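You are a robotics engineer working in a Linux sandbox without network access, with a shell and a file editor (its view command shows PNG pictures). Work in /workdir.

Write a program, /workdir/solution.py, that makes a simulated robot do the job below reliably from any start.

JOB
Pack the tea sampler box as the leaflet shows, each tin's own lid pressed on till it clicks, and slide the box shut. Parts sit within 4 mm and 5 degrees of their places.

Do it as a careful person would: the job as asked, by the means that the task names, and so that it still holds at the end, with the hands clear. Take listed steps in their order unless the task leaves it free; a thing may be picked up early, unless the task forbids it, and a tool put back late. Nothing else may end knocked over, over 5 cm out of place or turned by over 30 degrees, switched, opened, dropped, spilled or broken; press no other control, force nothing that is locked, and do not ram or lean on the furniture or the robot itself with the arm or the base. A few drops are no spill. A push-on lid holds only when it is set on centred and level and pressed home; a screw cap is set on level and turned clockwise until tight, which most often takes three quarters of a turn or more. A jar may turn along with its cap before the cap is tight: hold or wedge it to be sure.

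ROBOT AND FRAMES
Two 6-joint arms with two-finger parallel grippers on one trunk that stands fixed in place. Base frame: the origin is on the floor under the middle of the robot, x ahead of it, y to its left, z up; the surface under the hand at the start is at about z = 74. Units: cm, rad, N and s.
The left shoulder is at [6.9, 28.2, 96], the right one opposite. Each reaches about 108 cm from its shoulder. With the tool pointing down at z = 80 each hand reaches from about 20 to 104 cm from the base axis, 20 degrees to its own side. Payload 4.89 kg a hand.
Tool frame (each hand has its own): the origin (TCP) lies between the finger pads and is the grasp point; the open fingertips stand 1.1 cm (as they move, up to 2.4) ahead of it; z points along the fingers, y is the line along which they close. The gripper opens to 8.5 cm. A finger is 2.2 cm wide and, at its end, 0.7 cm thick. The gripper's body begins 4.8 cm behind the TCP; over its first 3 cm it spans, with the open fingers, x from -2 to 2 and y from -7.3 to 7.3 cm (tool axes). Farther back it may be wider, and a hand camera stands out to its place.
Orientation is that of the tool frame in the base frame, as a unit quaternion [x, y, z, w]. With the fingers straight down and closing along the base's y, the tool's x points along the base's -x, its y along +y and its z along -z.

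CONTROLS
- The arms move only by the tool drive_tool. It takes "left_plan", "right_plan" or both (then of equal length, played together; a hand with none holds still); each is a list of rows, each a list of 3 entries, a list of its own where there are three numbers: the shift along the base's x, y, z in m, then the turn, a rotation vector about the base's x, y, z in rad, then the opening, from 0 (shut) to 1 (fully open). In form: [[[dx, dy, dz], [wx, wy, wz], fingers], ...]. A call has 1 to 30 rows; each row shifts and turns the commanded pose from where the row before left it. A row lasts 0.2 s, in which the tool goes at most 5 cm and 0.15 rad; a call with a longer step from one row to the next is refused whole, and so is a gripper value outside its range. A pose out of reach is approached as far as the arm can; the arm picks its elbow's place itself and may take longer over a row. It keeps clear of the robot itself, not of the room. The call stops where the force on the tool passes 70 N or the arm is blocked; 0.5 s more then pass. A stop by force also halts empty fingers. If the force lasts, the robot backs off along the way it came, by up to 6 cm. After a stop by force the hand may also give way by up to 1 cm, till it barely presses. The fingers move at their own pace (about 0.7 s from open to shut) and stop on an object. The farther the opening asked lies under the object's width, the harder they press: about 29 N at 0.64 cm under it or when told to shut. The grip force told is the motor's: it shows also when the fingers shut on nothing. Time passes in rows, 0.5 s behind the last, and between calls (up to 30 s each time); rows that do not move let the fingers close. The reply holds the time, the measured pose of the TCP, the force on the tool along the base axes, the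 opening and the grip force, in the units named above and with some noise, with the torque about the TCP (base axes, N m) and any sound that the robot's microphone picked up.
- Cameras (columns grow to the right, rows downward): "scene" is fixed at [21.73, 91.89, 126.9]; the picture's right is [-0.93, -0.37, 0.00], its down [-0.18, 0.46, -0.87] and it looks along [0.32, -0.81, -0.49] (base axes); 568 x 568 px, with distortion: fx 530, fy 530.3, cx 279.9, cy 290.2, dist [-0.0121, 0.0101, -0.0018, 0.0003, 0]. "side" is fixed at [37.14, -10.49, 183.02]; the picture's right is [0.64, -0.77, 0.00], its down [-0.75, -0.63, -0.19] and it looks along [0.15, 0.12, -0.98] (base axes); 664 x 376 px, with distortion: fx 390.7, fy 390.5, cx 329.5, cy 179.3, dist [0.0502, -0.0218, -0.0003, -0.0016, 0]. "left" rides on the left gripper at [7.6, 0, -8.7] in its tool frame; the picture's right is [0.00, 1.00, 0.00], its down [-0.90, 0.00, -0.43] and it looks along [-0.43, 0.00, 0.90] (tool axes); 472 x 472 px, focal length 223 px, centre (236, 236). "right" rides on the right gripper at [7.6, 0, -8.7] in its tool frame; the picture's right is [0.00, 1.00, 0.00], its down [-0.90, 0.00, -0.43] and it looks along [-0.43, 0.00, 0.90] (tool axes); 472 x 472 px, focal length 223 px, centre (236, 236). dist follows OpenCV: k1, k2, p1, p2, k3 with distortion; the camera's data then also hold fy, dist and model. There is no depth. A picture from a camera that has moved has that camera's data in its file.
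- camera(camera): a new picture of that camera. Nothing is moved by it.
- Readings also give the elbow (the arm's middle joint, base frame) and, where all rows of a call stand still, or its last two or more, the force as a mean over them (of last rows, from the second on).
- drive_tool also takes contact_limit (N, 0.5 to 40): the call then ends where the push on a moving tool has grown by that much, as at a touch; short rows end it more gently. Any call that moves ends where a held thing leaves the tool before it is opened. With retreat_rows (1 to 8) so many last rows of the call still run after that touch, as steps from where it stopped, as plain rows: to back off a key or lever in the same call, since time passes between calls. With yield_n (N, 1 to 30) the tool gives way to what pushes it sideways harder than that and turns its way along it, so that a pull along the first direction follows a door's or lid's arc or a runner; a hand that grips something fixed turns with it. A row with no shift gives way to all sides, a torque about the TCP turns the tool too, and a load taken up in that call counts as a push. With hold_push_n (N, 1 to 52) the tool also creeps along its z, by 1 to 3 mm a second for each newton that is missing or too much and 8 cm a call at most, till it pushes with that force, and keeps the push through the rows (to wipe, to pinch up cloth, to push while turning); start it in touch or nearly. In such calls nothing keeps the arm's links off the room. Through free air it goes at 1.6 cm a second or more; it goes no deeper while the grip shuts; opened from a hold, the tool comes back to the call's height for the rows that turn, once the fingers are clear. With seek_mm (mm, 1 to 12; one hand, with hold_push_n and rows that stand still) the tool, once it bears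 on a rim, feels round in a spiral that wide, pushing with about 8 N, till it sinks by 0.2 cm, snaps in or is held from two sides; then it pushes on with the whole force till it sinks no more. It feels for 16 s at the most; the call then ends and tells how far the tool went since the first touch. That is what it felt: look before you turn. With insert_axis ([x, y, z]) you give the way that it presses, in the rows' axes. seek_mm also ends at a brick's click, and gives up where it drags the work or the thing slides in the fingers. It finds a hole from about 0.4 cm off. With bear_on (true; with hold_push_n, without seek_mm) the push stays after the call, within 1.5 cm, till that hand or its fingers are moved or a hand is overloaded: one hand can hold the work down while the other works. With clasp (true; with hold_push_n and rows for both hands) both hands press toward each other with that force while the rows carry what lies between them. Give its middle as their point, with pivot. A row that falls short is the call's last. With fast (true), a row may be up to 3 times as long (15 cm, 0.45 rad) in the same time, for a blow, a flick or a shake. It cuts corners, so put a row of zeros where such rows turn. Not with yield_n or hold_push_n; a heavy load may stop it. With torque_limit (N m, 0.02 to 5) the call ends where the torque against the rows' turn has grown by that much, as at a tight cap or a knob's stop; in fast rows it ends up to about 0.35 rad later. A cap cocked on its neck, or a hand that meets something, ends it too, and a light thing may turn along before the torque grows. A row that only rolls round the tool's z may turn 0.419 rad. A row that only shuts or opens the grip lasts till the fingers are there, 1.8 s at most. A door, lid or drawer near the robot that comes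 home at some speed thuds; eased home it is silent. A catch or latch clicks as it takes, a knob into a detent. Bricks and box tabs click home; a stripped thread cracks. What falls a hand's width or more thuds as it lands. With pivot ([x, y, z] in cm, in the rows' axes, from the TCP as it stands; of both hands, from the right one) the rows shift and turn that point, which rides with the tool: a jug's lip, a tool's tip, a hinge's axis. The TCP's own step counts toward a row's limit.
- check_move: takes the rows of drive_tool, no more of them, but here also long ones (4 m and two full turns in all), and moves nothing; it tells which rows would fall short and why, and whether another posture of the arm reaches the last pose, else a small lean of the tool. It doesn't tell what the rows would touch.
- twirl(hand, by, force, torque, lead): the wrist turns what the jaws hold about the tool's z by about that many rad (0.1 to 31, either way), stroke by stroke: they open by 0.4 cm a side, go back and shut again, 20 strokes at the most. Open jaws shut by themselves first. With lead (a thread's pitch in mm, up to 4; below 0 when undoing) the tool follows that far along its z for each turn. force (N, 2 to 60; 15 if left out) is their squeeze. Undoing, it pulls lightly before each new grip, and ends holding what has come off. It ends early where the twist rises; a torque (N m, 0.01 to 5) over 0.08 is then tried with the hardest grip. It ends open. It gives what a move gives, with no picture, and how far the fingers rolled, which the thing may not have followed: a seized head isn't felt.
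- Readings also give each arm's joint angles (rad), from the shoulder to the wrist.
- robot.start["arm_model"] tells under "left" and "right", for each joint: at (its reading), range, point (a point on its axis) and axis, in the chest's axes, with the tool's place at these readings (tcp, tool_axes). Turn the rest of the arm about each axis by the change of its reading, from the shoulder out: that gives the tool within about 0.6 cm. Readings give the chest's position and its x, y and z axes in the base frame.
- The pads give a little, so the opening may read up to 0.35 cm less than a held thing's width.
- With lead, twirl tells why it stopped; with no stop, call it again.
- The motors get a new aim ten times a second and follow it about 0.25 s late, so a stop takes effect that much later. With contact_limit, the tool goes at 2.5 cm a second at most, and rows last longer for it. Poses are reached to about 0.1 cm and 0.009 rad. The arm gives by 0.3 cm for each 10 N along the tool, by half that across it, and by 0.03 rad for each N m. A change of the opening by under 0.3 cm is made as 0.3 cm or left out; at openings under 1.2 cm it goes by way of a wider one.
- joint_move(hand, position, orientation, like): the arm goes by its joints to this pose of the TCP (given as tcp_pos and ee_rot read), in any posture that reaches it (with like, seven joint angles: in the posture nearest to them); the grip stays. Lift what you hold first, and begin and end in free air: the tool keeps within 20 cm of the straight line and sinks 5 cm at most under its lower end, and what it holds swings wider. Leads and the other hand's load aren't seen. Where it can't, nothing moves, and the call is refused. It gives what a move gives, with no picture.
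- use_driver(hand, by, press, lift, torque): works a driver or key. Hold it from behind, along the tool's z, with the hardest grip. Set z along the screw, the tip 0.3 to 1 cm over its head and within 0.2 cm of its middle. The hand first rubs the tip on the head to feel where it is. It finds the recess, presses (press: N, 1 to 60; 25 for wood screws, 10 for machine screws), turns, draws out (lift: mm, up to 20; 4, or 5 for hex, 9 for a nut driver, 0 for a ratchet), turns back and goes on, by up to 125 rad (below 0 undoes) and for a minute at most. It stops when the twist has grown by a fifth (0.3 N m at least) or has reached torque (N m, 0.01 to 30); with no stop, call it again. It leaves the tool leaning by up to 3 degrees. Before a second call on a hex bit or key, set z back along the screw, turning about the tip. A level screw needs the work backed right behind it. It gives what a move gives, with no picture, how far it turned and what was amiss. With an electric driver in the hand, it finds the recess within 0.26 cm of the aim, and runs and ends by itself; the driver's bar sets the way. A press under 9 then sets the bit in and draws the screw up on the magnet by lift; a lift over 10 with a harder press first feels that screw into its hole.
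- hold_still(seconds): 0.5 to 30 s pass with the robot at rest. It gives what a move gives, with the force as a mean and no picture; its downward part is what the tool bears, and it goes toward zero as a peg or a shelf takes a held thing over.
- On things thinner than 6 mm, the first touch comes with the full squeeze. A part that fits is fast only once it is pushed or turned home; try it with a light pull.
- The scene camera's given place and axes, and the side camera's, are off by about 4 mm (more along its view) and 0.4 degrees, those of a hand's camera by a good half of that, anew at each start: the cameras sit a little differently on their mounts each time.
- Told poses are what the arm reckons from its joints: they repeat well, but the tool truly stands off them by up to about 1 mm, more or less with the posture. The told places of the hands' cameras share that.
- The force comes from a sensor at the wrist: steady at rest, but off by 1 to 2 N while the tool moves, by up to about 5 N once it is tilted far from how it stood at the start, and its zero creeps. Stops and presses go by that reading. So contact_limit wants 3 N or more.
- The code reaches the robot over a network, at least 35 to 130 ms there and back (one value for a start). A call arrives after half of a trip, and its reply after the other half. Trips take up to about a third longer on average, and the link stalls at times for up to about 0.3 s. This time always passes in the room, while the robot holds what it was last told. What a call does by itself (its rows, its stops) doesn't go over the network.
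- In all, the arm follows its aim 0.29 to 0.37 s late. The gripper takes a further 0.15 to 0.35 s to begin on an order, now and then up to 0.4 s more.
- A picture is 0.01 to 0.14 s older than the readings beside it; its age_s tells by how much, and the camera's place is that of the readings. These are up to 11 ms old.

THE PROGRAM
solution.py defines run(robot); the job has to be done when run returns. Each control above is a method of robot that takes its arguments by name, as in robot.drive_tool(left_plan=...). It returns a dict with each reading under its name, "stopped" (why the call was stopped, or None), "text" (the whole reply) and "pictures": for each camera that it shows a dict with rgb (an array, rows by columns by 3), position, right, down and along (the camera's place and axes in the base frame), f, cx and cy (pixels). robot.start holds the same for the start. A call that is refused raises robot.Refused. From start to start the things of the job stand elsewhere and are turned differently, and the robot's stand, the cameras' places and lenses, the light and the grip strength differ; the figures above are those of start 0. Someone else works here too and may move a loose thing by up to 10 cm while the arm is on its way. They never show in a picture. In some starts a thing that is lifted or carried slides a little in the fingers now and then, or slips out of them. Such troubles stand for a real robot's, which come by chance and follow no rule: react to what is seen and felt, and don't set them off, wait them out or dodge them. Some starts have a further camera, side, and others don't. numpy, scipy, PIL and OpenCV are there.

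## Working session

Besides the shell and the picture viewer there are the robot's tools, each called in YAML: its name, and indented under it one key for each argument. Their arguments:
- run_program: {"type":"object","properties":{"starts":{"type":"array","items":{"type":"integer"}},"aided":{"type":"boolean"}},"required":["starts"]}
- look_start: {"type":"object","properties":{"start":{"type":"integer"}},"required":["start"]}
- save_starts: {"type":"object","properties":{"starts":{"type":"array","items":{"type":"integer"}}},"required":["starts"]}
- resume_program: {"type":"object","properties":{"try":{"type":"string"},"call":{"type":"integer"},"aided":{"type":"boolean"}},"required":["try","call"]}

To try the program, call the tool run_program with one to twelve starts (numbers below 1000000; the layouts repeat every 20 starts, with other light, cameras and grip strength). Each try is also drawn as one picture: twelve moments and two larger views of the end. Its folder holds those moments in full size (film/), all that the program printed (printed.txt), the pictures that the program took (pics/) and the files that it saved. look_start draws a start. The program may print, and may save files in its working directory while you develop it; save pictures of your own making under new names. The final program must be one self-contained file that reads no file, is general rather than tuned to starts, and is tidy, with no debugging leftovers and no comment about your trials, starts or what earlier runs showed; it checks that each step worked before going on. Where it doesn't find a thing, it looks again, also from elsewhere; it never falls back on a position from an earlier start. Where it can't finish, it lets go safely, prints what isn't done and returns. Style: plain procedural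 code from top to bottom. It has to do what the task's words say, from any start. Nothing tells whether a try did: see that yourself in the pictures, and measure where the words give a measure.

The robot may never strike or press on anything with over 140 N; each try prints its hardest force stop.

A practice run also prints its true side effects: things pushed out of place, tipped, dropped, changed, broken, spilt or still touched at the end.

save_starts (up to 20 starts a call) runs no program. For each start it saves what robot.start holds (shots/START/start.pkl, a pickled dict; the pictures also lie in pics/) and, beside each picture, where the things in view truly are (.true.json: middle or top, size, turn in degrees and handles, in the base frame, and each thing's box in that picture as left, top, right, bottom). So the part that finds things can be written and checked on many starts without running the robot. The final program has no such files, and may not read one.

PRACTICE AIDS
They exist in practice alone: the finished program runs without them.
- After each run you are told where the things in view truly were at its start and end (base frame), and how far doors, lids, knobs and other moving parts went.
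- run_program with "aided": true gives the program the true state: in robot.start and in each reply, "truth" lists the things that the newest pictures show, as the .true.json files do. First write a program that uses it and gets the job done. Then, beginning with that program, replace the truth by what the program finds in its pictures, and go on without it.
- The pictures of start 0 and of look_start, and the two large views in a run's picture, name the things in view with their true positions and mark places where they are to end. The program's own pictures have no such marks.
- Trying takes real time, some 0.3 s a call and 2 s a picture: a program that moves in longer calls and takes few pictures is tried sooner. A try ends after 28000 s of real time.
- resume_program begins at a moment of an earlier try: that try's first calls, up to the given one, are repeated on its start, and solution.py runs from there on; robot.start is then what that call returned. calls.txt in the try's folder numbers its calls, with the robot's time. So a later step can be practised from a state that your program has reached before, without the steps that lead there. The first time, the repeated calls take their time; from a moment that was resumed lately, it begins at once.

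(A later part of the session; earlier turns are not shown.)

```bash
cd /workdir; ls; wc -l src/*.py; cat src/a_head.py src/b_geom.py
```

```text
__pycache__
ba.py
build.sh
dev
geo.py
lib0.py
m1.py
m2.py
m3.py
m4.py
m5.py
m6.py
mont.py
par.sh
pics
runs
shots
solution.py
src
src_v1
start0
summ.py
t1.py
t10.py
t11.py
t12.py
t13.py
t14.py
t15.py
t16.py
t17.py
t18.py
t19.py
t2.py
t20.py
t21.py
t3.py
t4.py
t5.py
t6.py
t7.py
t8.py
t9.py
t_cal.py
t_cal2.py
v
   49 src/a_head.py
  286 src/b_geom.py
  220 src/c_arm.py
  160 src/d_vision.py
  371 src/e_search.py
  193 src/f_grip.py
  246 src/g_steps.py
   83 src/h_run.py
 1608 total
"""Packs the tea sampler box in the leaflet's order: dividers, tins, their lids ("caps"), scoop, sliding lid.

Lengths are in cm, angles in degrees, poses are 4 x 4 matrices. Everything is located by matching the parts' edges
in the pictures of the hand cameras. Each part is measured again in the fingers and checked once it is in the box.
"""
from functools import cache
from itertools import cycle, product
from operator import itemgetter
from types import SimpleNamespace

import cv2
import numpy as np
from scipy.ndimage import gaussian_filter, maximum_filter
from scipy.optimize import linear_sum_assignment
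from scipy.spatial.transform import Rotation

HANDS = ("left", "right")
SIDE, OTHER = {"left": 1, "right": -1}, {"left": "right", "right": "left"}
SHOULDER, ARM_OFFSET, ARM_LENGTH, WRIST_OFFSET, WRIST_LENGTH = (6.0, 42.0, 96.0), 13.4, 81.7, 10.0, 24.2
FULL_OPENING = 8.53
MOUNT_SPREAD = [0.3, 0.3, 0.4, 0.004, 0.004, 0.004]
WORK_AREA = (24, 100, -54, 64)

# The box's frame lies on the table under its middle; x points to the end where the lid slides in.
FLOOR, LEDGE, RIM, BOX_END = 0.6, 5.2, 6.2, 11.7
LONG_SEAT, SHORT_SEATS, SCOOP_SEAT, LID_SEAT = -1.7, (-5.3, 0.5, 6.3), 9.25, 0.2
CELLS = {"rooibos": (-8.2, 2.9), "blue pea": (-8.2, -2.9), "mint": (-2.4, 2.9), "fennel": (-2.4, -2.9),
         "hibiscus": (3.4, 2.9), "cacao": (3.4, -2.9)}
DIVIDER_HEIGHT, LONG_HALF, SHORT_HALF, LID_HALF = 3.6, 9.15, 5.55, 11.5
TIN_HEIGHT, CAP_HEIGHT, CAP_SEAT = 3.9, 1.2, 3.63
CLEAR_HEIGHT = RIM + 1.4

# How far a packed part may be from its seat: sideways, in height, in tilt and in yaw.
TOLERANCES = {"long": (0.3, 0.3, 4, 3), "short": (0.3, 0.3, 4, 3), "tin": (0.22, 0.3, 4, 180), "cap": (0.4, 0.65, 12, 180),
              "scoop": (0.27, 0.3, 5, 4), "lid": (0.25, 0.3, 3, 3)}

# Colours as log(red / green) and log(blue / green), with the table as grey. A tin is known by its tea.
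COLOURS = {"rooibos tin": (0.48, -0.21), "blue pea tin": (-0.03, 0.12), "mint tin": (-0.09, -0.34),
           "fennel tin": (0.03, -0.34), "hibiscus tin": (0.42, 0.13), "cacao tin": (0.21, -0.09),
           "rooibos cap": (0.55, -0.92), "blue pea cap": (-0.5, 0.54), "mint cap": (-0.48, -0.4),
           "fennel cap": (0.14, -1.27), "hibiscus cap": (0.95, -0.05), "cacao cap": (0.33, -0.24)}
DIVIDERS = ("long divider", "first short divider", "second short divider", "third short divider")
ORDER = (*DIVIDERS, *COLOURS, "scoop", "sliding lid")


class Trouble(Exception):
    """A step that did not work."""


# ---------------------------------------------------------------- geometry

def frame(x=0.0, y=0.0, z=0.0, yaw=0.0, pitch=0.0, roll=0.0):
    pose = np.eye(4)
    pose[:3, :3] = Rotation.from_euler("ZYX", [yaw, pitch, roll], degrees=True).as_matrix()
    pose[:3, 3] = x, y, z
    return pose


def nudge(step):
    """The pose for a shift and a rotation vector (rad)."""
    pose = np.eye(4)
    pose[:3, :3] = cv2.Rodrigues(np.asarray(step[3:6], float))[0]
    pose[:3, 3] = step[:3]
    return pose


def inverse(pose):
    return np.linalg.inv(pose)


def apply(pose, points):
    return np.asarray(points, float) @ pose[:3, :3].T + pose[:3, 3]


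def raised(pose, height):
    return frame(z=height) @ pose


def wrap(angle):
    return (angle + 180.0) % 360.0 - 180.0


def yaw_of(pose):
    return np.degrees(np.arctan2(pose[1, 0], pose[0, 0]))


def tilt_of(pose):
    return np.degrees(np.arccos(np.clip(pose[2, 2], -1, 1)))


def unit(vectors):
    return vectors / (np.linalg.norm(vectors, axis=-1, keepdims=True) + 1e-9)


def twist(a, b):
    """The shift and the rotation vector from pose a to pose b, along a's axes."""
    step = inverse(a) @ b
    return np.r_[step[:3, 3], Rotation.from_matrix(step[:3, :3]).as_rotvec()]


def apart(a, b):
    return np.linalg.norm(a[:2, 3] - b[:2, 3])


DOWN = frame(pitch=180.0)


def tool_at(x, y, z, yaw=0.0):
    """The tool pointing down; its camera looks towards yaw."""
    return frame(x, y, z, yaw) @ DOWN


def heading(tool):
    """The tool's yaw, as it would be if it were swung straight back to point down."""
    _, _, z, w = Rotation.from_matrix((tool @ DOWN)[:3, :3]).as_quat()
    return wrap(2 * np.degrees(np.arctan2(z, w)))


def backed(tool, distance):
    return tool @ frame(z=-distance)


def tip_length(width):
    """How far the fingertips stand ahead of the TCP at this opening."""
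    return float(np.interp(width, [0.0, 1.5, 3.0, 4.85, 6.5, FULL_OPENING], [2.40, 2.43, 2.36, 2.14, 1.77, 1.1]))


# ---------------------------------------------------------------- shapes: edges to look for, blocks that they fill

ANY_STEP, DARK_ON_LEFT, THIN_LINE = 0, 1, 2


def line(a, b, count):
    """Edges are rows of a point, a direction and how the edge looks."""
    a, b = np.array(a, float), np.array(b, float)
    points = a + np.outer((np.arange(count) + 0.5) / count, b - a)
    return np.hstack([points, np.tile([*unit(b - a), ANY_STEP], (count, 1))])


def circle(radius, z, count, x=0.0, y=0.0, look=ANY_STEP):
    cos, sin = np.cos(np.arange(count) * 2 * np.pi / count), np.sin(np.arange(count) * 2 * np.pi / count)
    return np.stack(np.broadcast_arrays(x + radius * cos, y + radius * sin, z, -sin, cos, 0.0, look), 1)


def mirrored(*edges):
    """The edges and their mirror images in y."""
    edges = np.vstack(edges)
    return np.vstack([edges, edges * [1, -1, 1, 1, -1, 1, 1]])


def rectangle(x0, x1, half, z, cut=0.2):
    side = [(x0, half - cut), (x0 + cut, half), (x1 - cut, half), (x1, half - cut)]
    corners = side + [(x, -y) for x, y in side[::-1]]
    return np.vstack([line((*a, z), (*b, z), max(1, int(2 * np.hypot(b[0] - a[0], b[1] - a[1]))))
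                      for a, b in zip(corners, corners[1:] + corners[:1])])


def shape(edges, blocks, outline=False):
    """Blocks are rows of x0, x1, y0, y1, z0, z1. With outline, only steps against what lies behind the thing count."""
    return SimpleNamespace(edges=np.vstack(edges), blocks=np.array(blocks, float), outline=outline)


def corners_of(thing):
    return thing.blocks[:, list(product((0, 1), (2, 3), (4, 5)))].reshape(-1, 3)


def box_shape(spots):
    edges = [mirrored(line((-11.5, 6.38, RIM), (11.5, 6.38, RIM), 44), line((-11.1, 5.6, RIM), (10.7, 5.6, RIM), 30),
                      line((11.68, 6.38, 0.5), (11.68, 6.38, 6), 8), line((-11.68, 6.38, 0.5), (-11.68, 6.38, 6), 8)),
             line((-11.68, -6.2, RIM), (-11.68, 6.2, RIM), 30), line((-11.3, -5.4, RIM), (-11.3, 5.4, RIM), 12),
             line((11.68, -5.8, 5.18), (11.68, 5.8, 5.18), 30), line((10.9, -5.4, 5.18), (10.9, 5.4, 5.18), 18)]
    edges += [circle(2.1, 0.67, 28, *CELLS[name]) for name in spots]
    blocks = [(-11.7, 11.7, 5.6, 6.4, 0, RIM), (-11.7, 11.7, -6.4, -5.6, 0, RIM), (10.9, 11.7, -6.4, 6.4, 0, LEDGE),
              (-11.7, -10.9, -6.4, 6.4, 0, LEDGE), (-11.7, -11.3, -6.4, 6.4, 0, RIM), (-11.7, 11.7, -6.4, 6.4, 0, FLOOR)]
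    return shape(edges, blocks)


def divider_shape(half, slots=()):
    """A standing divider as seen from above. The frame lies at the middle of the lower edge."""
    top = DIVIDER_HEIGHT
    ends = [-half] + [slot + side for slot in slots for side in (-0.25, 0.25)] + [half]
    edges = [line((x, -0.13, top), (x, 0.13, top), 4) for x in ends]
    edges += [line((x, -0.13, 0), (x, 0.13, 0), 2) for x in (-half, half)]
    edges += [mirrored(line((a + 0.1, 0.2, top), (b - 0.1, 0.2, top), int(2 * (b - a))))
              for a, b in zip(ends[::2], ends[1::2])]
    edges += [mirrored(line((x, 0.2, 0.3), (x, 0.2, top - 0.3), 5)) for x in (-half, half)]
    return shape(edges, [(-half, half, -0.2, 0.2, 0, top)])


def board_shape(half, slots, open_side):
    """A divider as seen from any side; its slots open at the height open_side."""
    top = DIVIDER_HEIGHT
    edges = [line((-half, 0.2, z), (half, 0.2, z), int(3 * half)) for z in (0, top)]
    edges += [line((x, 0.2, 0.2), (x, 0.2, top - 0.2), 8) for x in (-half, half)]
    edges += [line((slot + side, 0.2, top / 2), (slot + side, 0.2, open_side), 6) for slot in slots for side in (-0.25, 0.25)]
    return shape([mirrored(*edges)], [(-half, half, -0.2, 0.2, 0, top)])


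def rack_place(name):
    """Where a divider stands in the rack, whose frame lies on the table under the long one."""
    return frame(0, -4.0 * DIVIDERS.index(name), FLOOR)


def rack_shape(names):
    """The rack with the named dividers in it."""
    edges = [rectangle(-5.0, 5.0, 7.75, FLOOR)[::2] - [0, 6, 0, 0, 0, 0, 0]]
    edges += [line((x, -13.7, 1.75), (x, 1.7, 1.75), 12) for x in (-4.5, -3.0, 3.0, 4.5)]
    blocks = [(-5, 5, -13.75, 1.75, 0, FLOOR), (3, 4.5, -13.75, 1.75, 0, 1.75), (-4.5, -3, -13.75, 1.75, 0, 1.75)]
    for name in names:
        divider, shift = LONG if name == DIVIDERS[0] else SHORT, rack_place(name)[:3, 3]
        edges.append(divider.edges + [*shift, 0, 0, 0, 0])
        blocks.append(divider.blocks[0] + shift.repeat(2))
    return shape(edges, blocks)


def round_blocks(radius, low, high):
    return [(-x, x, -y, y, low, high) for x, y in circle(radius, 0, 32)[1:8, :2]]


def marks(radius, z, painted):
    """A ring of points that are painted (1) or not (-1)."""
    return np.c_[circle(radius, z, 12)[:, :3], np.full(12, painted)]


def gripper_blocks(width):
    """What the gripper hides from its own camera."""
    inner, outer, tip = width / 2 - 0.25, width / 2 + 1.5, tip_length(width)
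    return np.array([(-1.25, 1.25, inner, outer, -4, tip + 0.1), (-1.25, 1.25, -outer, -inner, -4, tip + 0.1),
                     (-2.0, 2.0, inner - 1, 8, -9, tip - 3.6), (-2.0, 2.0, -8, 1 - inner, -9, tip - 3.6),
                     (-4.0, 2.6, -8, 8, -9, -4.6)])


@cache
def hand_shape(width):
    """Points along the outside of the fingers, the gripper's body, its camera and the wrist, and their blocks."""
    y, tip = width / 2, tip_length(width)
    finger = [(1.1, y, tip), (1.1, y + 0.65, tip), (1.1, y + 0.65, tip - 3.7), (1.1, y, tip - 3.7), (1.1, y, tip)]
    back = [(0.73, y + 1.3, tip - 0.65), (0.73, y + 1.3, tip - 3), (1.8, y + 2.2, tip - 4.4), (2.0, 7.3, -4.8),
            (2.0, 7.3, -7.8), (4.0, 4.0, -14.0), (6.0, 6.0, -24.0)]
    ways = [*zip(finger, finger[1:]), *zip(back, back[1:]), ((11.0, 3, -9.0), (7.0, 3, -6.5))]
    ways += [((x, y, z), (0, y, z)) for x, y, z in (finger[0], finger[1], back[0], (2.0, 2.0, -4.8), (11.0, 0, -9.0))]
    edges = mirrored(*[line(a, b, 6) for a, b in ways], *[line(a, np.add(a, 1e-3), 1) for a, _ in ways])
    edges = np.vstack([edges, (edges * [-1, 1, 1, -1, 1, 1, 1])[edges[:, 0] < 6.5]])
    blocks = [(-1.1, 1.1, y, y + 1.3, -4.8, tip), (-1.8, 1.8, 0, y + 2.4, -4.8, tip - 3.7), (-2, 2, 0, 7.3, -7.8, -4.8),
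              (-4.5, 4.5, 0, 4.5, -24, -7.8), (2, 11, 0, 3, -12, -6.5)]
    return shape([edges], blocks + [(x0, x1, -y1, -y0, z0, z1) for x0, x1, y0, y1, z0, z1 in blocks])


LONG_SLOTS = [seat - LONG_SEAT for seat in SHORT_SEATS]
EMPTY_BOX, FILLED_BOX = box_shape([name for name in CELLS if name != "cacao"]), box_shape([])
LONG, SHORT = divider_shape(LONG_HALF, LONG_SLOTS), divider_shape(SHORT_HALF)
LONG_BOARD, SHORT_BOARD = board_shape(LONG_HALF, LONG_SLOTS, DIVIDER_HEIGHT), board_shape(SHORT_HALF, [0], 0)
RACK = rack_shape([])
TIN = shape([circle(1.93, TIN_HEIGHT, 40, look=DARK_ON_LEFT)], round_blocks(2.3, 0, 3.05) + round_blocks(2.1, 3.0, 3.85))
WHOLE_TIN = shape([TIN.edges] + [circle(2.3, z, 28) for z in (0.1, 0.8, 2.1, 3.05)] + [circle(2.12, 3.85, 28)], TIN.blocks)
CAP = shape([circle(2.42, 1.12, 40), circle(2.42, 0, 40), circle(2.0, CAP_HEIGHT, 40, look=THIN_LINE)],
            round_blocks(2.42, 0, 1.12), outline=True)
WHOLE_CAP = shape([CAP.edges, circle(2.2, 0, 40)], CAP.blocks)
PAINT = {"tin": np.vstack([marks(1.5, 0, 1), marks(2.3, 0.45, 1), marks(2.3, 1.45, -1), marks(2.3, 2.6, 1),
                           marks(2.15, 3.5, -1), marks(1.1, 3.85, 1)]),
         "cap": np.vstack([marks(1.6, 0, 1), marks(1.6, CAP_HEIGHT, 1), marks(2.42, 0.6, 1)])}
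SCOOP = shape([rectangle(0.3, 4.8, 1.3, 1.8, 0.6), rectangle(0.7, 4.55, 1.0, 1.8, 0.4),
               mirrored(line((-4.6, 0.68, 1.35), (0.1, 0.68, 1.35), 10), line((-4.6, 0.68, 0.4), (0.1, 0.68, 0.4), 10)),
               line((-4.75, -0.5, 1.35), (-4.75, 0.5, 1.35), 3), line((-4.75, -0.5, 0.4), (-4.75, 0.5, 0.4), 3)],
              [(-4.75, 0.3, -0.68, 0.68, 0.4, 1.35), (0.6, 4.5, 1.0, 1.3, 0, 1.8), (0.6, 4.5, -1.3, -1.0, 0, 1.8),
               (0.6, 4.5, -1.3, 1.3, 0, 0.35)])
WHOLE_SCOOP = shape([rectangle(0.3, 4.8, 1.3, 1.7, 0.6), rectangle(0.35, 4.75, 1.25, 0.3, 0.6),
                     rectangle(0.7, 4.55, 1.0, 1.8, 0.4) * [1, 1, 1, -1, -1, -1, 0] + [0, 0, 0, 0, 0, 0, DARK_ON_LEFT],
                     *[rectangle(-4.75, 0.3, 0.68, z) for z in (0.4, 1.35)]],
                    [SCOOP.blocks[0], (0.6, 4.5, -1.25, 1.25, 0.3, 1.7), (0.35, 4.75, -0.7, 0.7, 0.3, 1.7)], outline=True)
SLIDER = shape([rectangle(-11.5, 11.5, 5.9, z) for z in (0.0, 0.4)] + [rectangle(-10.4, 6.0, 5.0, z) for z in (0.0, 0.4)]
               + [rectangle(10.2, 11.5, 5.3, 1.75)],
               [(-11.5, 11.5, 5.0, 5.9, 0, 0.4), (-11.5, 11.5, -5.9, -5.0, 0, 0.4), (-11.5, -10.4, -5.9, 5.9, 0, 0.4),
                (6.0, 11.5, -5.9, 5.9, 0, 0.4), (10.2, 11.5, -5.3, 5.3, 0, 1.75)], outline=True)
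LEAFLET = shape([line((0.2, -20.8, 0.25), (0.2, 20.8, 0.25), 60), mirrored(line((0, 20.9, 0.1), (11.5, 20.9, 16.4), 30))],
                [(0.7 * z + 0.5, 22, -20.7, 20.7, z, z + 1) for z in range(28)])
OPEN_PADS = mirrored(line((1.1, 4.22, 0.70), (1.1, 4.80, 0.70), 5), line((0.8, 4.11, 0.69), (-0.5, 4.11, 0.69), 6),
                     line((-0.78, 4.11, 0.2), (-0.78, 4.11, -2.4), 10), line((1.1, 4.4, 0.3), (1.1, 4.4, -2.5), 8),
                     line((1.1, 4.91, 0.5), (1.1, 4.91, -0.1), 3))


# ---------------------------------------------------------------- the parts

def part_of(kind, seen, whole, middle, holds, width, seats, spins, pinches):
    """Seen and whole: its shape from above and from any side. Holds: the tool's poses in its frame from which it can be
    put in, the best first. Seats: its poses in the box. Spins: the turns that leave it alike. Pinches: further places
    to take it by, as a point, the direction in which the fingers close and the width there."""
    return SimpleNamespace(kind=kind, seen=seen, whole=whole, middle=np.array(middle, float), holds=holds, width=width,
                           seats=seats, spins=spins, pinches=pinches)


def divider_part(name):
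    z, is_long = DIVIDER_HEIGHT - 1.5 + tip_length(0.4), name == DIVIDERS[0]
    half = LONG_HALF if is_long else SHORT_HALF
    places = np.linspace(1.2 - half, half - 1.2, 9 if is_long else 7)
    pinches = [((x, 0, DIVIDER_HEIGHT / 2), (0, 0, 1), DIVIDER_HEIGHT) for x in places]
    pinches += [((x, 0, height), (0, 1, 0), 0.4) for x in (0.6 - half, *places[1::2], half - 0.6) for height in (0.6, 3.0)]
    if is_long:
        return part_of("long", LONG, LONG_BOARD, (0, 0, 1.8), [tool_at(0, 0, z, yaw) for yaw in (0, 180)], 0.4,
                       [frame(LONG_SEAT, 0, FLOOR)], [0], pinches)
    seats = [frame(SHORT_SEATS[DIVIDERS.index(name) - 1], 0, FLOOR, yaw) for yaw in (90, -90)]
    return part_of("short", SHORT, SHORT_BOARD, (0, 0, 1.8), [tool_at(-1.7, 0, z)], 0.4, seats, [0, 180], pinches)


def round_part(name):
    """Fingers reach into a corner cell only slantwise and set off towards the middle of the box."""
    (x, y), kind, spins = CELLS[name[:-4]], name[-3:], range(0, 360, 15)
    top, depths, width, z = (TIN_HEIGHT, (0.85, 0.24), 4.35, FLOOR) if kind == "tin" else (CAP_HEIGHT, (0.9, 0.5), 4.85, CAP_SEAT)
    shift, yaws, seats = 0.0, [0], [frame(x, y, z, yaw) for yaw in (90, -90)]
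    if x < SHORT_SEATS[0]:
        shift, yaws, seats = 0.75, [0, 180], [frame(x, y, z, -47 * np.sign(y))]
    holds = [tool_at(shift, 0, top - depth + tip_length(width), yaw) for depth in depths for yaw in yaws]
    across = circle(1, 0, 24)[:12, :3]
    if kind == "tin":
        pinches = [((0, 0, height), way, 4.6) for way in across for height in (0.1, 0.6, 1.5, 2.5)]
        pinches += [((1.7 * a, 1.7 * b, TIN_HEIGHT / 2), (0, 0, 1), TIN_HEIGHT) for a, b, _ in circle(1, 0, 12)[:, :3]]
        return part_of(kind, TIN, WHOLE_TIN, (0, 0, 1.55), holds, width, seats, spins, pinches)
    pinches = [((0, 0, 0.6), way, width) for way in across]
    pinches += [((1.9 * a, 1.9 * b, 0.6), (0, 0, 1), CAP_HEIGHT) for a, b, _ in circle(1, 0, 12)[:, :3]]
    return part_of(kind, CAP, WHOLE_CAP, (0, 0, 0.6), holds, width, seats, spins, pinches)


PARTS = {name: divider_part(name) for name in DIVIDERS} | {name: round_part(name) for name in COLOURS}
PARTS["scoop"] = part_of("scoop", SCOOP, WHOLE_SCOOP, (0, 0, 0.9),
                         [tool_at(2.55, -1.15, 0.75 + tip_length(0.3), yaw) for yaw in (0, 180)], 0.35,
                         [frame(SCOOP_SEAT, 0, FLOOR, -90)], [0],
                         [((x, 0, 0.85), way, width) for x in (-3.8, -2.4, -1.2) for way, width in (((0, 1, 0), 1.45), ((0, 0, 1), 1.2))]
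                         + [((2.55, 0, 0.9), (0, 1, 0), 2.6), ((2.55, 0, 0.9), (0, 0, 1), 1.8)])
PARTS["sliding lid"] = part_of("lid", SLIDER, SLIDER, (0, 0, 0.2),
                               [tool_at(10.85, 0, 0.55 + tip_length(1.3), yaw) for yaw in (90, -90)], 1.35,
                               [frame(LID_SEAT, 0, LEDGE)], [0],
                               [((10.85, y, 1.2), (1, 0, 0), 1.35) for y in (-4, 0, 4)]
                               + [((x, y, 0.2), (0, 0, 1), 0.4) for x in (-10.9, 0, 8) for y in (-5.3, 5.3)])
```

```bash
cd /workdir; cat src/c_arm.py src/d_vision.py
```

```text
# ---------------------------------------------------------------- moving

def tool_pose(job, hand):
    pose = frame(*job.now[hand + "_tcp_pos"])
    pose[:3, :3] = Rotation.from_quat(job.now[hand + "_ee_rot"]).as_matrix()
    return pose


def opening(job, hand):
    return job.now[hand + "_gripper_width"]


def posture(hand, tool):
    """The angle of the arm's last joint, which turns 175 degrees either way, and how much reach the arm has left."""
    wrist = backed(tool, WRIST_LENGTH)[:3, 3] - np.multiply(SHOULDER, (1, SIDE[hand], 1))
    azimuth = np.arctan2(wrist[1], wrist[0]) + SIDE[hand] * np.arcsin(min(1.0, ARM_OFFSET / np.hypot(*wrist[:2])))
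    normal = np.array([-np.sin(azimuth), np.cos(azimuth), 0])
    ahead = unit(np.cross(tool[:3, 2], normal))
    span = np.linalg.norm(np.cross(wrist - WRIST_OFFSET * ahead, normal))
    return np.degrees(np.arctan2(-ahead @ tool[:3, 1], -ahead @ tool[:3, 0])), ARM_LENGTH - span


def wrist_angle(hand, tool):
    return posture(hand, tool)[0]


def within_reach(hand, tool):
    angle, spare = posture(hand, tool)
    return abs(angle) < 168 and spare > 1.5


def way(hand, a, b, shares):
    """Poses on the straight way from a to b, turning the way round that the wrist can."""
    yaw, turn = heading(a), wrap(heading(b) - heading(a))
    turn += 360.0 * round((wrist_angle(hand, b) - wrist_angle(hand, a) - turn) / 360.0)
    first, last = (np.r_[pose[:3, 3], difference(tool_at(0, 0, 0, heading(pose)), pose)[1]] for pose in (a, b))
    return [nudge(first + share * (last - first)) @ tool_at(0, 0, 0, yaw + share * turn) for share in shares]


def difference(a, b):
    """The shift (cm) and the turn (rad) from pose a to pose b, along the base's axes."""
    return b[:3, 3] - a[:3, 3], Rotation.from_matrix(b[:3, :3] @ a[:3, :3].T).as_rotvec()


def stretch(hand, a, b, step):
    """Poses, one a row, from a to b; long ways begin and end slowly."""
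    poses = way(hand, a, b, np.linspace(0, 1, 9))
    turn = 8 * max(np.linalg.norm(turn) for _, turn in map(difference, poses, poses[1:]))
    count = max(1, int(np.ceil(max(np.linalg.norm(b[:3, 3] - a[:3, 3]) / step, turn / 0.14))))
    speeds = [0.5] + [1.0] * (count - 1) + [0.5] if count > 2 and step > 1 else [1.0] * count
    return way(hand, a, b, np.cumsum(speeds) / sum(speeds))


def route(job, hand, goals, step):
    poses = [job.aim[hand]]
    for goal in goals:
        if not np.allclose(goal, poses[-1]):
            poses += stretch(hand, poses[-1], goal, step)
    return poses[1:] or poses


def play(job, hand, poses, **options):
    """Drives a hand through the poses. Returns why it stopped, or None."""
    for first in range(0, len(poses), 30):
        chain = [job.aim[hand]] + poses[first:first + 30]
        rows = [[(shift / 100).tolist(), turn.tolist(), job.fingers[hand] / FULL_OPENING]
                for shift, turn in map(difference, chain, chain[1:])]
        job.now = job.robot.drive_tool(**{hand + "_plan": rows}, **options)
        stopped = job.now["stopped"]
        job.clicked |= "snap" in str(job.now.get("heard"))
        job.aim[hand] = halted_aim(chain, tool_pose(job, hand)) if stopped else chain[-1]
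        grip = job.grips[hand]
        if grip and ("left the tool" in str(stopped) or opening(job, hand) < max(grip.width - 0.5, 0.4 * grip.width)):
            job.aim[hand] = tool_pose(job, hand)
            job.grips[hand], job.loose[grip.name] = None, job.aim[hand] @ grip.pose
            raise Trouble(f"the {grip.name} slipped out of the fingers")
        if stopped:
            return stopped
    return None


def halted_aim(poses, reached):
    """Where on its rows the commanded pose was left by a stop."""
    fine = [a @ nudge(share * twist(a, b)) for a, b in zip(poses, poses[1:]) for share in np.linspace(0, 1, 21)]
    gaps = [np.linalg.norm(np.concatenate(difference(pose, reached)) * [1, 1, 1, 5, 5, 5]) for pose in fine]
    return fine[int(np.argmin(gaps))] if min(gaps) < 0.3 else reached


def move(job, hand, *goals, step=4.0):
    """Through free air; the hand has to arrive."""
    for _ in range(3):
        stopped = play(job, hand, route(job, hand, goals, step))
        if stopped:
            raise Trouble(f"the {hand} hand was stopped: {stopped}")
        shift, turn = difference(tool_pose(job, hand), goals[-1])
        if np.linalg.norm(shift) < 0.3 and np.linalg.norm(turn) < 0.02:
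            return
        rest(job, hand)
        job.aim[hand], goals = tool_pose(job, hand), goals[-1:]
    raise Trouble(f"the {hand} hand cannot reach its goal")


def rest(job, hand):
    play(job, hand, [job.aim[hand]])


def settle(job, hand, goal, within=0.04):
    """Ends a move in free air by taking out what the joints' dead band leaves."""
    move(job, hand, goal, step=2.0)
    for _ in range(4):
        shift = goal[:3, 3] - tool_pose(job, hand)[:3, 3]
        if np.linalg.norm(shift[:2]) < within:
            break
        play(job, hand, [frame(*(0.6 * shift)) @ job.aim[hand]])
        job.aim[hand] = frame(*(-0.3 * shift)) @ job.aim[hand]


def feel(job, hand, *goals, limit=4.0, step=0.4):
    """Moves gently until it touches something. Returns how far it then is from the last goal, else zero."""
    if play(job, hand, route(job, hand, goals, step), contact_limit=limit):
        return float(np.linalg.norm(tool_pose(job, hand)[:3, 3] - goals[-1][:3, 3]))
    return 0.0


def set_fingers(job, hand, width):
    job.fingers[hand] = float(np.clip(width, 0.0, FULL_OPENING))
    play(job, hand, [job.aim[hand]] * 3)
    return opening(job, hand)


def let_go(job, hand, more=0.5):
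    """Opens the fingers a little and draws back along them."""
    grip, job.grips[hand] = job.grips[hand], None
    if grip:
        job.loose[grip.name] = tool_pose(job, hand) @ grip.pose
    set_fingers(job, hand, opening(job, hand) + more)
    play(job, hand, route(job, hand, [backed(job.aim[hand], 5.0)], 1.5))


def things(job, but=None):
    """The poses and shapes of all that is known to be on the table."""
    found = [(job.box, FILLED_BOX), (job.rack, RACK), (job.leaflet, LEAFLET)]
    found += [(pose, PARTS[name].seen) for name, pose in job.loose.items() if name != but]
    found += [(job.box @ pose, PARTS[name].seen) for name, pose in job.packed.items() if name != but]
    return [(pose, thing) for pose, thing in found if pose is not None]


def gap(points, others, enough=3.0):
    """The least distance, up to enough, from the points to the things; below zero if a point is inside one."""
    least = enough
    for pose, thing in others:
        low, high = thing.blocks[:, 0::2], thing.blocks[:, 1::2]
        local = (points - pose[:3, 3]) @ pose[:3, :3]
        local = local[((local > low.min(0) - enough) & (local < high.max(0) + enough)).all(1), None]
        if len(local):
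            outside = np.maximum(low - local, local - high)
            least = min(least, (np.linalg.norm(np.maximum(outside, 0), axis=2) + np.minimum(outside.max(2), 0)).min())
    return least


def leaflet_gap(job, points):
    return gap(points, [] if job.leaflet is None else [(job.leaflet, LEAFLET)])


def bulk(job, hand):
    """Points of the hand and of what it holds, in the tool's frame."""
    grip, points = job.grips[hand], hand_shape(job.fingers[hand]).edges[::3, :3]
    return np.vstack([points, apply(grip.pose, corners_of(PARTS[grip.name].seen))]) if grip else points


def detour(job, grip, start, end):
    """A corner for the way from start to end that keeps the carried part from passing over the box and other parts."""
    offset = apply(grip.pose, PARTS[grip.name].middle)
    first, last = apply(start, offset), apply(end, offset)
    others = np.array([pose[:2, 3] for pose in job.loose.values() if pose is not None] + [(0, 0)])

    def cost(corner):
        points = np.vstack([np.linspace(first, corner, 20), np.linspace(corner, last, 20)])
        over_parts = np.linalg.norm(points[:, None, :2] - others, axis=2).min(1) < 5.0
        over_walls = (np.abs(apply(inverse(job.box), points)[:, :2]) < (14.0, 8.7)).all(1)
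        weights = 1 + 3 * over_parts + 6 * over_walls + 20 * (points[:, 0] < WORK_AREA[0] + 14)
        blocked = leaflet_gap(job, points - (0, 0, 3)) < 3.0
        return weights[1:] @ np.linalg.norm(np.diff(points, axis=0), axis=1) + 1000 * blocked

    corners = [(first + last) / 2] + [last + point for radius in (7, 11, 16) for point in circle(radius, 0, 24)[:, :3]]
    corner = min(corners, key=cost)
    before, after = np.linalg.norm(corner - first), np.linalg.norm(last - corner)
    pose = way(grip.hand, start, end, [before / (before + after + 1e-6)])[0]
    return frame(*(corner - apply(pose, offset))[:2]) @ pose


def travel(job, hand, goal):
    """Up, across above the things on the table and clear of the leaflet, and down."""
    points, grip = bulk(job, hand), job.grips[hand]
    job.parked[hand] = False
    for height in job.table[hand] + (CLEAR_HEIGHT if grip else CLEAR_HEIGHT + 3) + np.arange(0, 24, 3):
        start, end = (raised(pose, max(0.0, height - apply(pose, points)[:, 2].min())) for pose in (job.aim[hand], goal))
        goals = [start, detour(job, grip, start, end), end] if grip else [start, end]
        swept = np.vstack([apply(pose, points) for a, b in zip(goals, goals[1:]) for pose in way(hand, a, b, np.linspace(0, 1, 9))])
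        sag = max(0.0, height - 0.3 - swept[:, 2].min())
        if leaflet_gap(job, swept + (0, 0, sag)) > 1.3:
            break
    move(job, hand, *[raised(pose, sag) for pose in goals], goal, step=3.0 if grip else 4.5)


def park(job, hand):
    if not job.parked[hand]:
        travel(job, hand, tool_at(36.0, SIDE[hand] * 48.0, job.table[hand] + 32.0))
        job.parked[hand] = True


def hand_for(job, pose):
    """The hand on that side of the table; the other one gets out of its way."""
    hand = "left" if pose[1, 3] > 0 else "right"
    if abs(pose[1, 3]) < 12 and job.parked[hand] and not job.parked[OTHER[hand]]:
        hand = OTHER[hand]
    park(job, OTHER[hand])
    return hand


# ---------------------------------------------------------------- seeing

def camera_pose(picture):
    axes = np.array([picture["right"], picture["down"], picture["along"]], float).T
    pose = frame(*picture["position"])
    pose[:3, :3] = Rotation.from_matrix(axes).as_matrix()
    return pose


def take(job, hand):
    """A picture from a hand's camera, with the tool's pose and opening at that moment."""
    picture = job.robot.camera(camera=hand)["pictures"][hand]
    return SimpleNamespace(hand=hand, rgb=cv2.GaussianBlur(np.asarray(picture["rgb"], np.float32), (0, 0), 0.7),
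                           tool=camera_pose(picture) @ inverse(job.told_mount[hand]), width=opening(job, hand),
                           f=picture["f"], centre=np.array([picture["cx"], picture["cy"]]) - 0.5)


def eye(job, view):
    return view.tool @ job.mount[view.hand]


def pixels(view, points):
    """Where points in the camera's frame show."""
    return view.centre + view.f * points[..., :2] / np.maximum(points[..., 2:], 0.1)


def sample(image, at):
    at = np.asarray(at, np.float32)
    return cv2.remap(image, at[..., 0], at[..., 1], cv2.INTER_CUBIC, borderMode=cv2.BORDER_REPLICATE)


def hidden(origin, points, blocks):
    """Which points the blocks hide from an eye at origin."""
    rays = origin - points
    rays[np.abs(rays) < 1e-9] = 1e-9
    low = (blocks[None, :, 0::2] + 0.04 - points[:, None]) / rays[:, None]
    high = (blocks[None, :, 1::2] - 0.04 - points[:, None]) / rays[:, None]
    enter, leave = np.minimum(low, high).max(2), np.maximum(low, high).min(2)
    return ((leave > enter) & (leave > 0) & (enter < 1)).any(1)


def in_sight(job, view, points, covers=()):
    """Which points (base frame) the picture shows. Covers are the poses and shapes of things that may be in the way."""
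    camera = eye(job, view)
    at = pixels(view, apply(inverse(camera), points))
    seen = (at.min(1) > 5) & (at.max(1) < len(view.rgb) - 6)
    for pose, blocks in [(view.tool, gripper_blocks(view.width))] + [(pose, thing.blocks) for pose, thing in covers]:
        seen &= ~hidden(apply(inverse(pose), camera[:3, 3]), apply(inverse(pose), points), blocks)
    return seen


def edges_in_sight(job, view, thing, pose, covers=()):
    points = thing.edges[:, :3]
    seen = in_sight(job, view, apply(pose, points), [(pose, thing), *covers])
    if thing.outline:
        beyond = 2 * points - apply(inverse(pose), eye(job, view)[:3, 3])
        seen &= ~hidden(beyond, points, thing.blocks) | (thing.edges[:, 6] != ANY_STEP)
    return thing.edges[seen]


def find_edges(view, to_camera, edges, reach):
    """Looks across each edge for its step in colour or its thin line. Returns the pixel, the normal and a weight."""
    at = pixels(view, apply(to_camera, edges[:, :3]))
    along = unit(pixels(view, apply(to_camera, edges[:, :3] + 0.02 * edges[:, 3:6])) - at)
    normal = along[:, ::-1] * [1, -1]
    offsets = np.arange(-reach - 2, reach + 2.01, 0.25)
    across = at[:, None] + offsets[None, :, None] * normal[:, None]
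    profile = sum(sample(view.rgb, across + k * along[:, None]) for k in (-1.2, 0, 1.2)) / 3
    change, offsets = profile[:, 8:-4] - profile[:, 4:-8], offsets[7:-7]
    steps = np.linalg.norm(change, axis=2) * ((change.sum(2) <= 0) | (edges[:, 6:] != DARK_ON_LEFT))
    lines = np.sqrt(np.maximum(((profile[:, 6:-6] - profile[:, :-12]) * (profile[:, 6:-6] - profile[:, 12:])).sum(2), 0))
    slope = np.where(edges[:, 6:] == THIN_LINE, 2 * lines, steps)
    before, middle, after = slope[:, :-2], slope[:, 1:-1], slope[:, 2:]
    score = np.where((middle > before) & (middle >= after), middle * np.exp(-0.85 * (offsets / reach) ** 2), 0)
    best = np.arange(len(at)), score.argmax(1)
    vertex = (before[best] - after[best]) / (2 * (before[best] - 2 * middle[best] + after[best]) - 1e-6)
    found = at + (offsets[best[1]] + 0.25 * np.clip(vertex, -0.5, 0.5))[:, None] * normal
    return found, normal, np.where(score[best] > 2.5, np.minimum(1.0, middle[best] / 14), 0) ** 2


def align(terms, layout, spread, reaches, guess=0.0):
    """Finds the unknowns that lay edges onto pictures. Terms are pairs of a view and edges; layout(unknowns) gives
    each term's transform into its camera. Returns the unknowns and, for each term, which edges are confirmed."""
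    spread = np.array(spread, float)
    x = np.zeros(len(spread)) + guess
    for reach in reaches:
        found = [find_edges(view, to_camera, edges, reach)
                 for (view, edges), to_camera in zip(terms, layout(x * spread))]
        strength = np.concatenate([weights for _, _, weights in found])

        def misses(trial):
            return np.concatenate([((pixels(view, apply(to_camera, edges[:, :3])) - at) * normal).sum(1) for
                                   (view, edges), to_camera, (at, normal, _) in zip(terms, layout(trial * spread), found)])

        slopes = np.stack([(misses(x + step) - misses(x)) / 0.01 for step in 0.01 * np.eye(len(x))], 1)
        for _ in range(5):
            miss = misses(x)
            weighted = slopes.T * strength / (1 + (miss / (0.28 * reach)) ** 2)
            x = x - np.linalg.solve(weighted @ slopes + 0.5 * np.eye(len(x)), weighted @ miss + 0.5 * x)
    confirmed = (np.abs(misses(x)) < 0.8) & (strength > 0.1)
    return x * spread, np.split(confirmed, np.cumsum([len(edges) for _, edges in terms])[:-1])


def fit(job, views, thing, pose, spread, reaches=(4, 2.5, 1.5), covers=()):
    """Refines a thing's pose. Spread tells how far each shift and turn (rad), in its own frame, may be off.
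    Returns the pose and the share of its edges that the pictures confirm."""
    terms = [(view, edges_in_sight(job, view, thing, pose, covers)) for view in views]
    terms = [(view, edges) for view, edges in terms if len(edges) >= 6]
    if not terms:
        return pose, 0.0
    to_cameras = [inverse(eye(job, view)) @ pose for view, _ in terms]
    step, confirmed = align(terms, lambda x: [to_camera @ nudge(x) for to_camera in to_cameras], spread, reaches)
    return pose @ nudge(step), float(np.concatenate(confirmed).mean())


def fit_widely(job, views, thing, pose, spread, offsets, covers=()):
    """The best of several fits that begin at these offsets from the pose; the pose itself is given a head start."""
    trials = [fit(job, views, thing, pose @ offset, spread, (5, 3, 1.5), covers) for offset in [np.eye(4), *offsets]]
    return max(trials, key=lambda trial: trial[1] + 0.08 * (trial is trials[0]))


def viewpoint(point, height, yaw, ahead=9.0):
    """The tool pose whose camera, that high above the point, sees it so many degrees ahead of straight down."""
    return tool_at(*point[:2], point[2] + height - 8.7, yaw) @ frame(x=height * np.tan(np.radians(ahead)) - 7.6)


def look(job, hand, tool):
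    """Takes a picture from this pose, or from as near to it as the arm reaches."""
    while posture(hand, tool)[1] < 3.0:
        tool = frame(*unit(np.multiply(SHOULDER, (1, SIDE[hand], 1)) - tool[:3, 3])) @ tool
    travel(job, hand, tool)
    rest(job, hand)
    return take(job, hand)


def calibrate_on_fingers(job, hand, views):
    """Works out how the camera sits on its hand from the open fingers."""
    terms, mount = [(view, OPEN_PADS) for view in views], job.told_mount[hand]
    trials = [align(terms, lambda x: [inverse(mount @ nudge(x))] * len(terms), MOUNT_SPREAD, (5, 3.5, 2.5, 1.5),
                    [a, b, 0, 0, 0, 0]) for a in (0, -1, 1) for b in (0, -1, 1)]
    job.mount[hand] = mount @ nudge(max(trials, key=lambda trial: np.mean(trial[1]))[0])


def calibrate_on_box(job, hand, views):
    """Refines that with several sights of the empty box. Returns the share of its edges that are confirmed."""
    mount, box = job.mount[hand], job.box
    terms = [(view, OPEN_PADS) for view in views] * 2
    terms += [(view, edges_in_sight(job, view, EMPTY_BOX, box)) for view in views]

    def layout(x):
        to_camera = inverse(mount @ nudge(x[:6]))
        placed = box @ nudge([*x[6:9], 0, 0, x[9]])
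        return [to_camera] * 2 * len(views) + [to_camera @ inverse(view.tool) @ placed for view in views]

    x, confirmed = align(terms, layout, MOUNT_SPREAD + [1.0, 1.0, 1.0, 0.05], (4, 2.5, 1.5, 1.5))
    job.mount[hand], job.box = mount @ nudge(x[:6]), box @ nudge([*x[6:9], 0, 0, x[9]])
    job.table[hand] = job.box[2, 3]
    return float(np.concatenate(confirmed[-len(views):]).mean())
```

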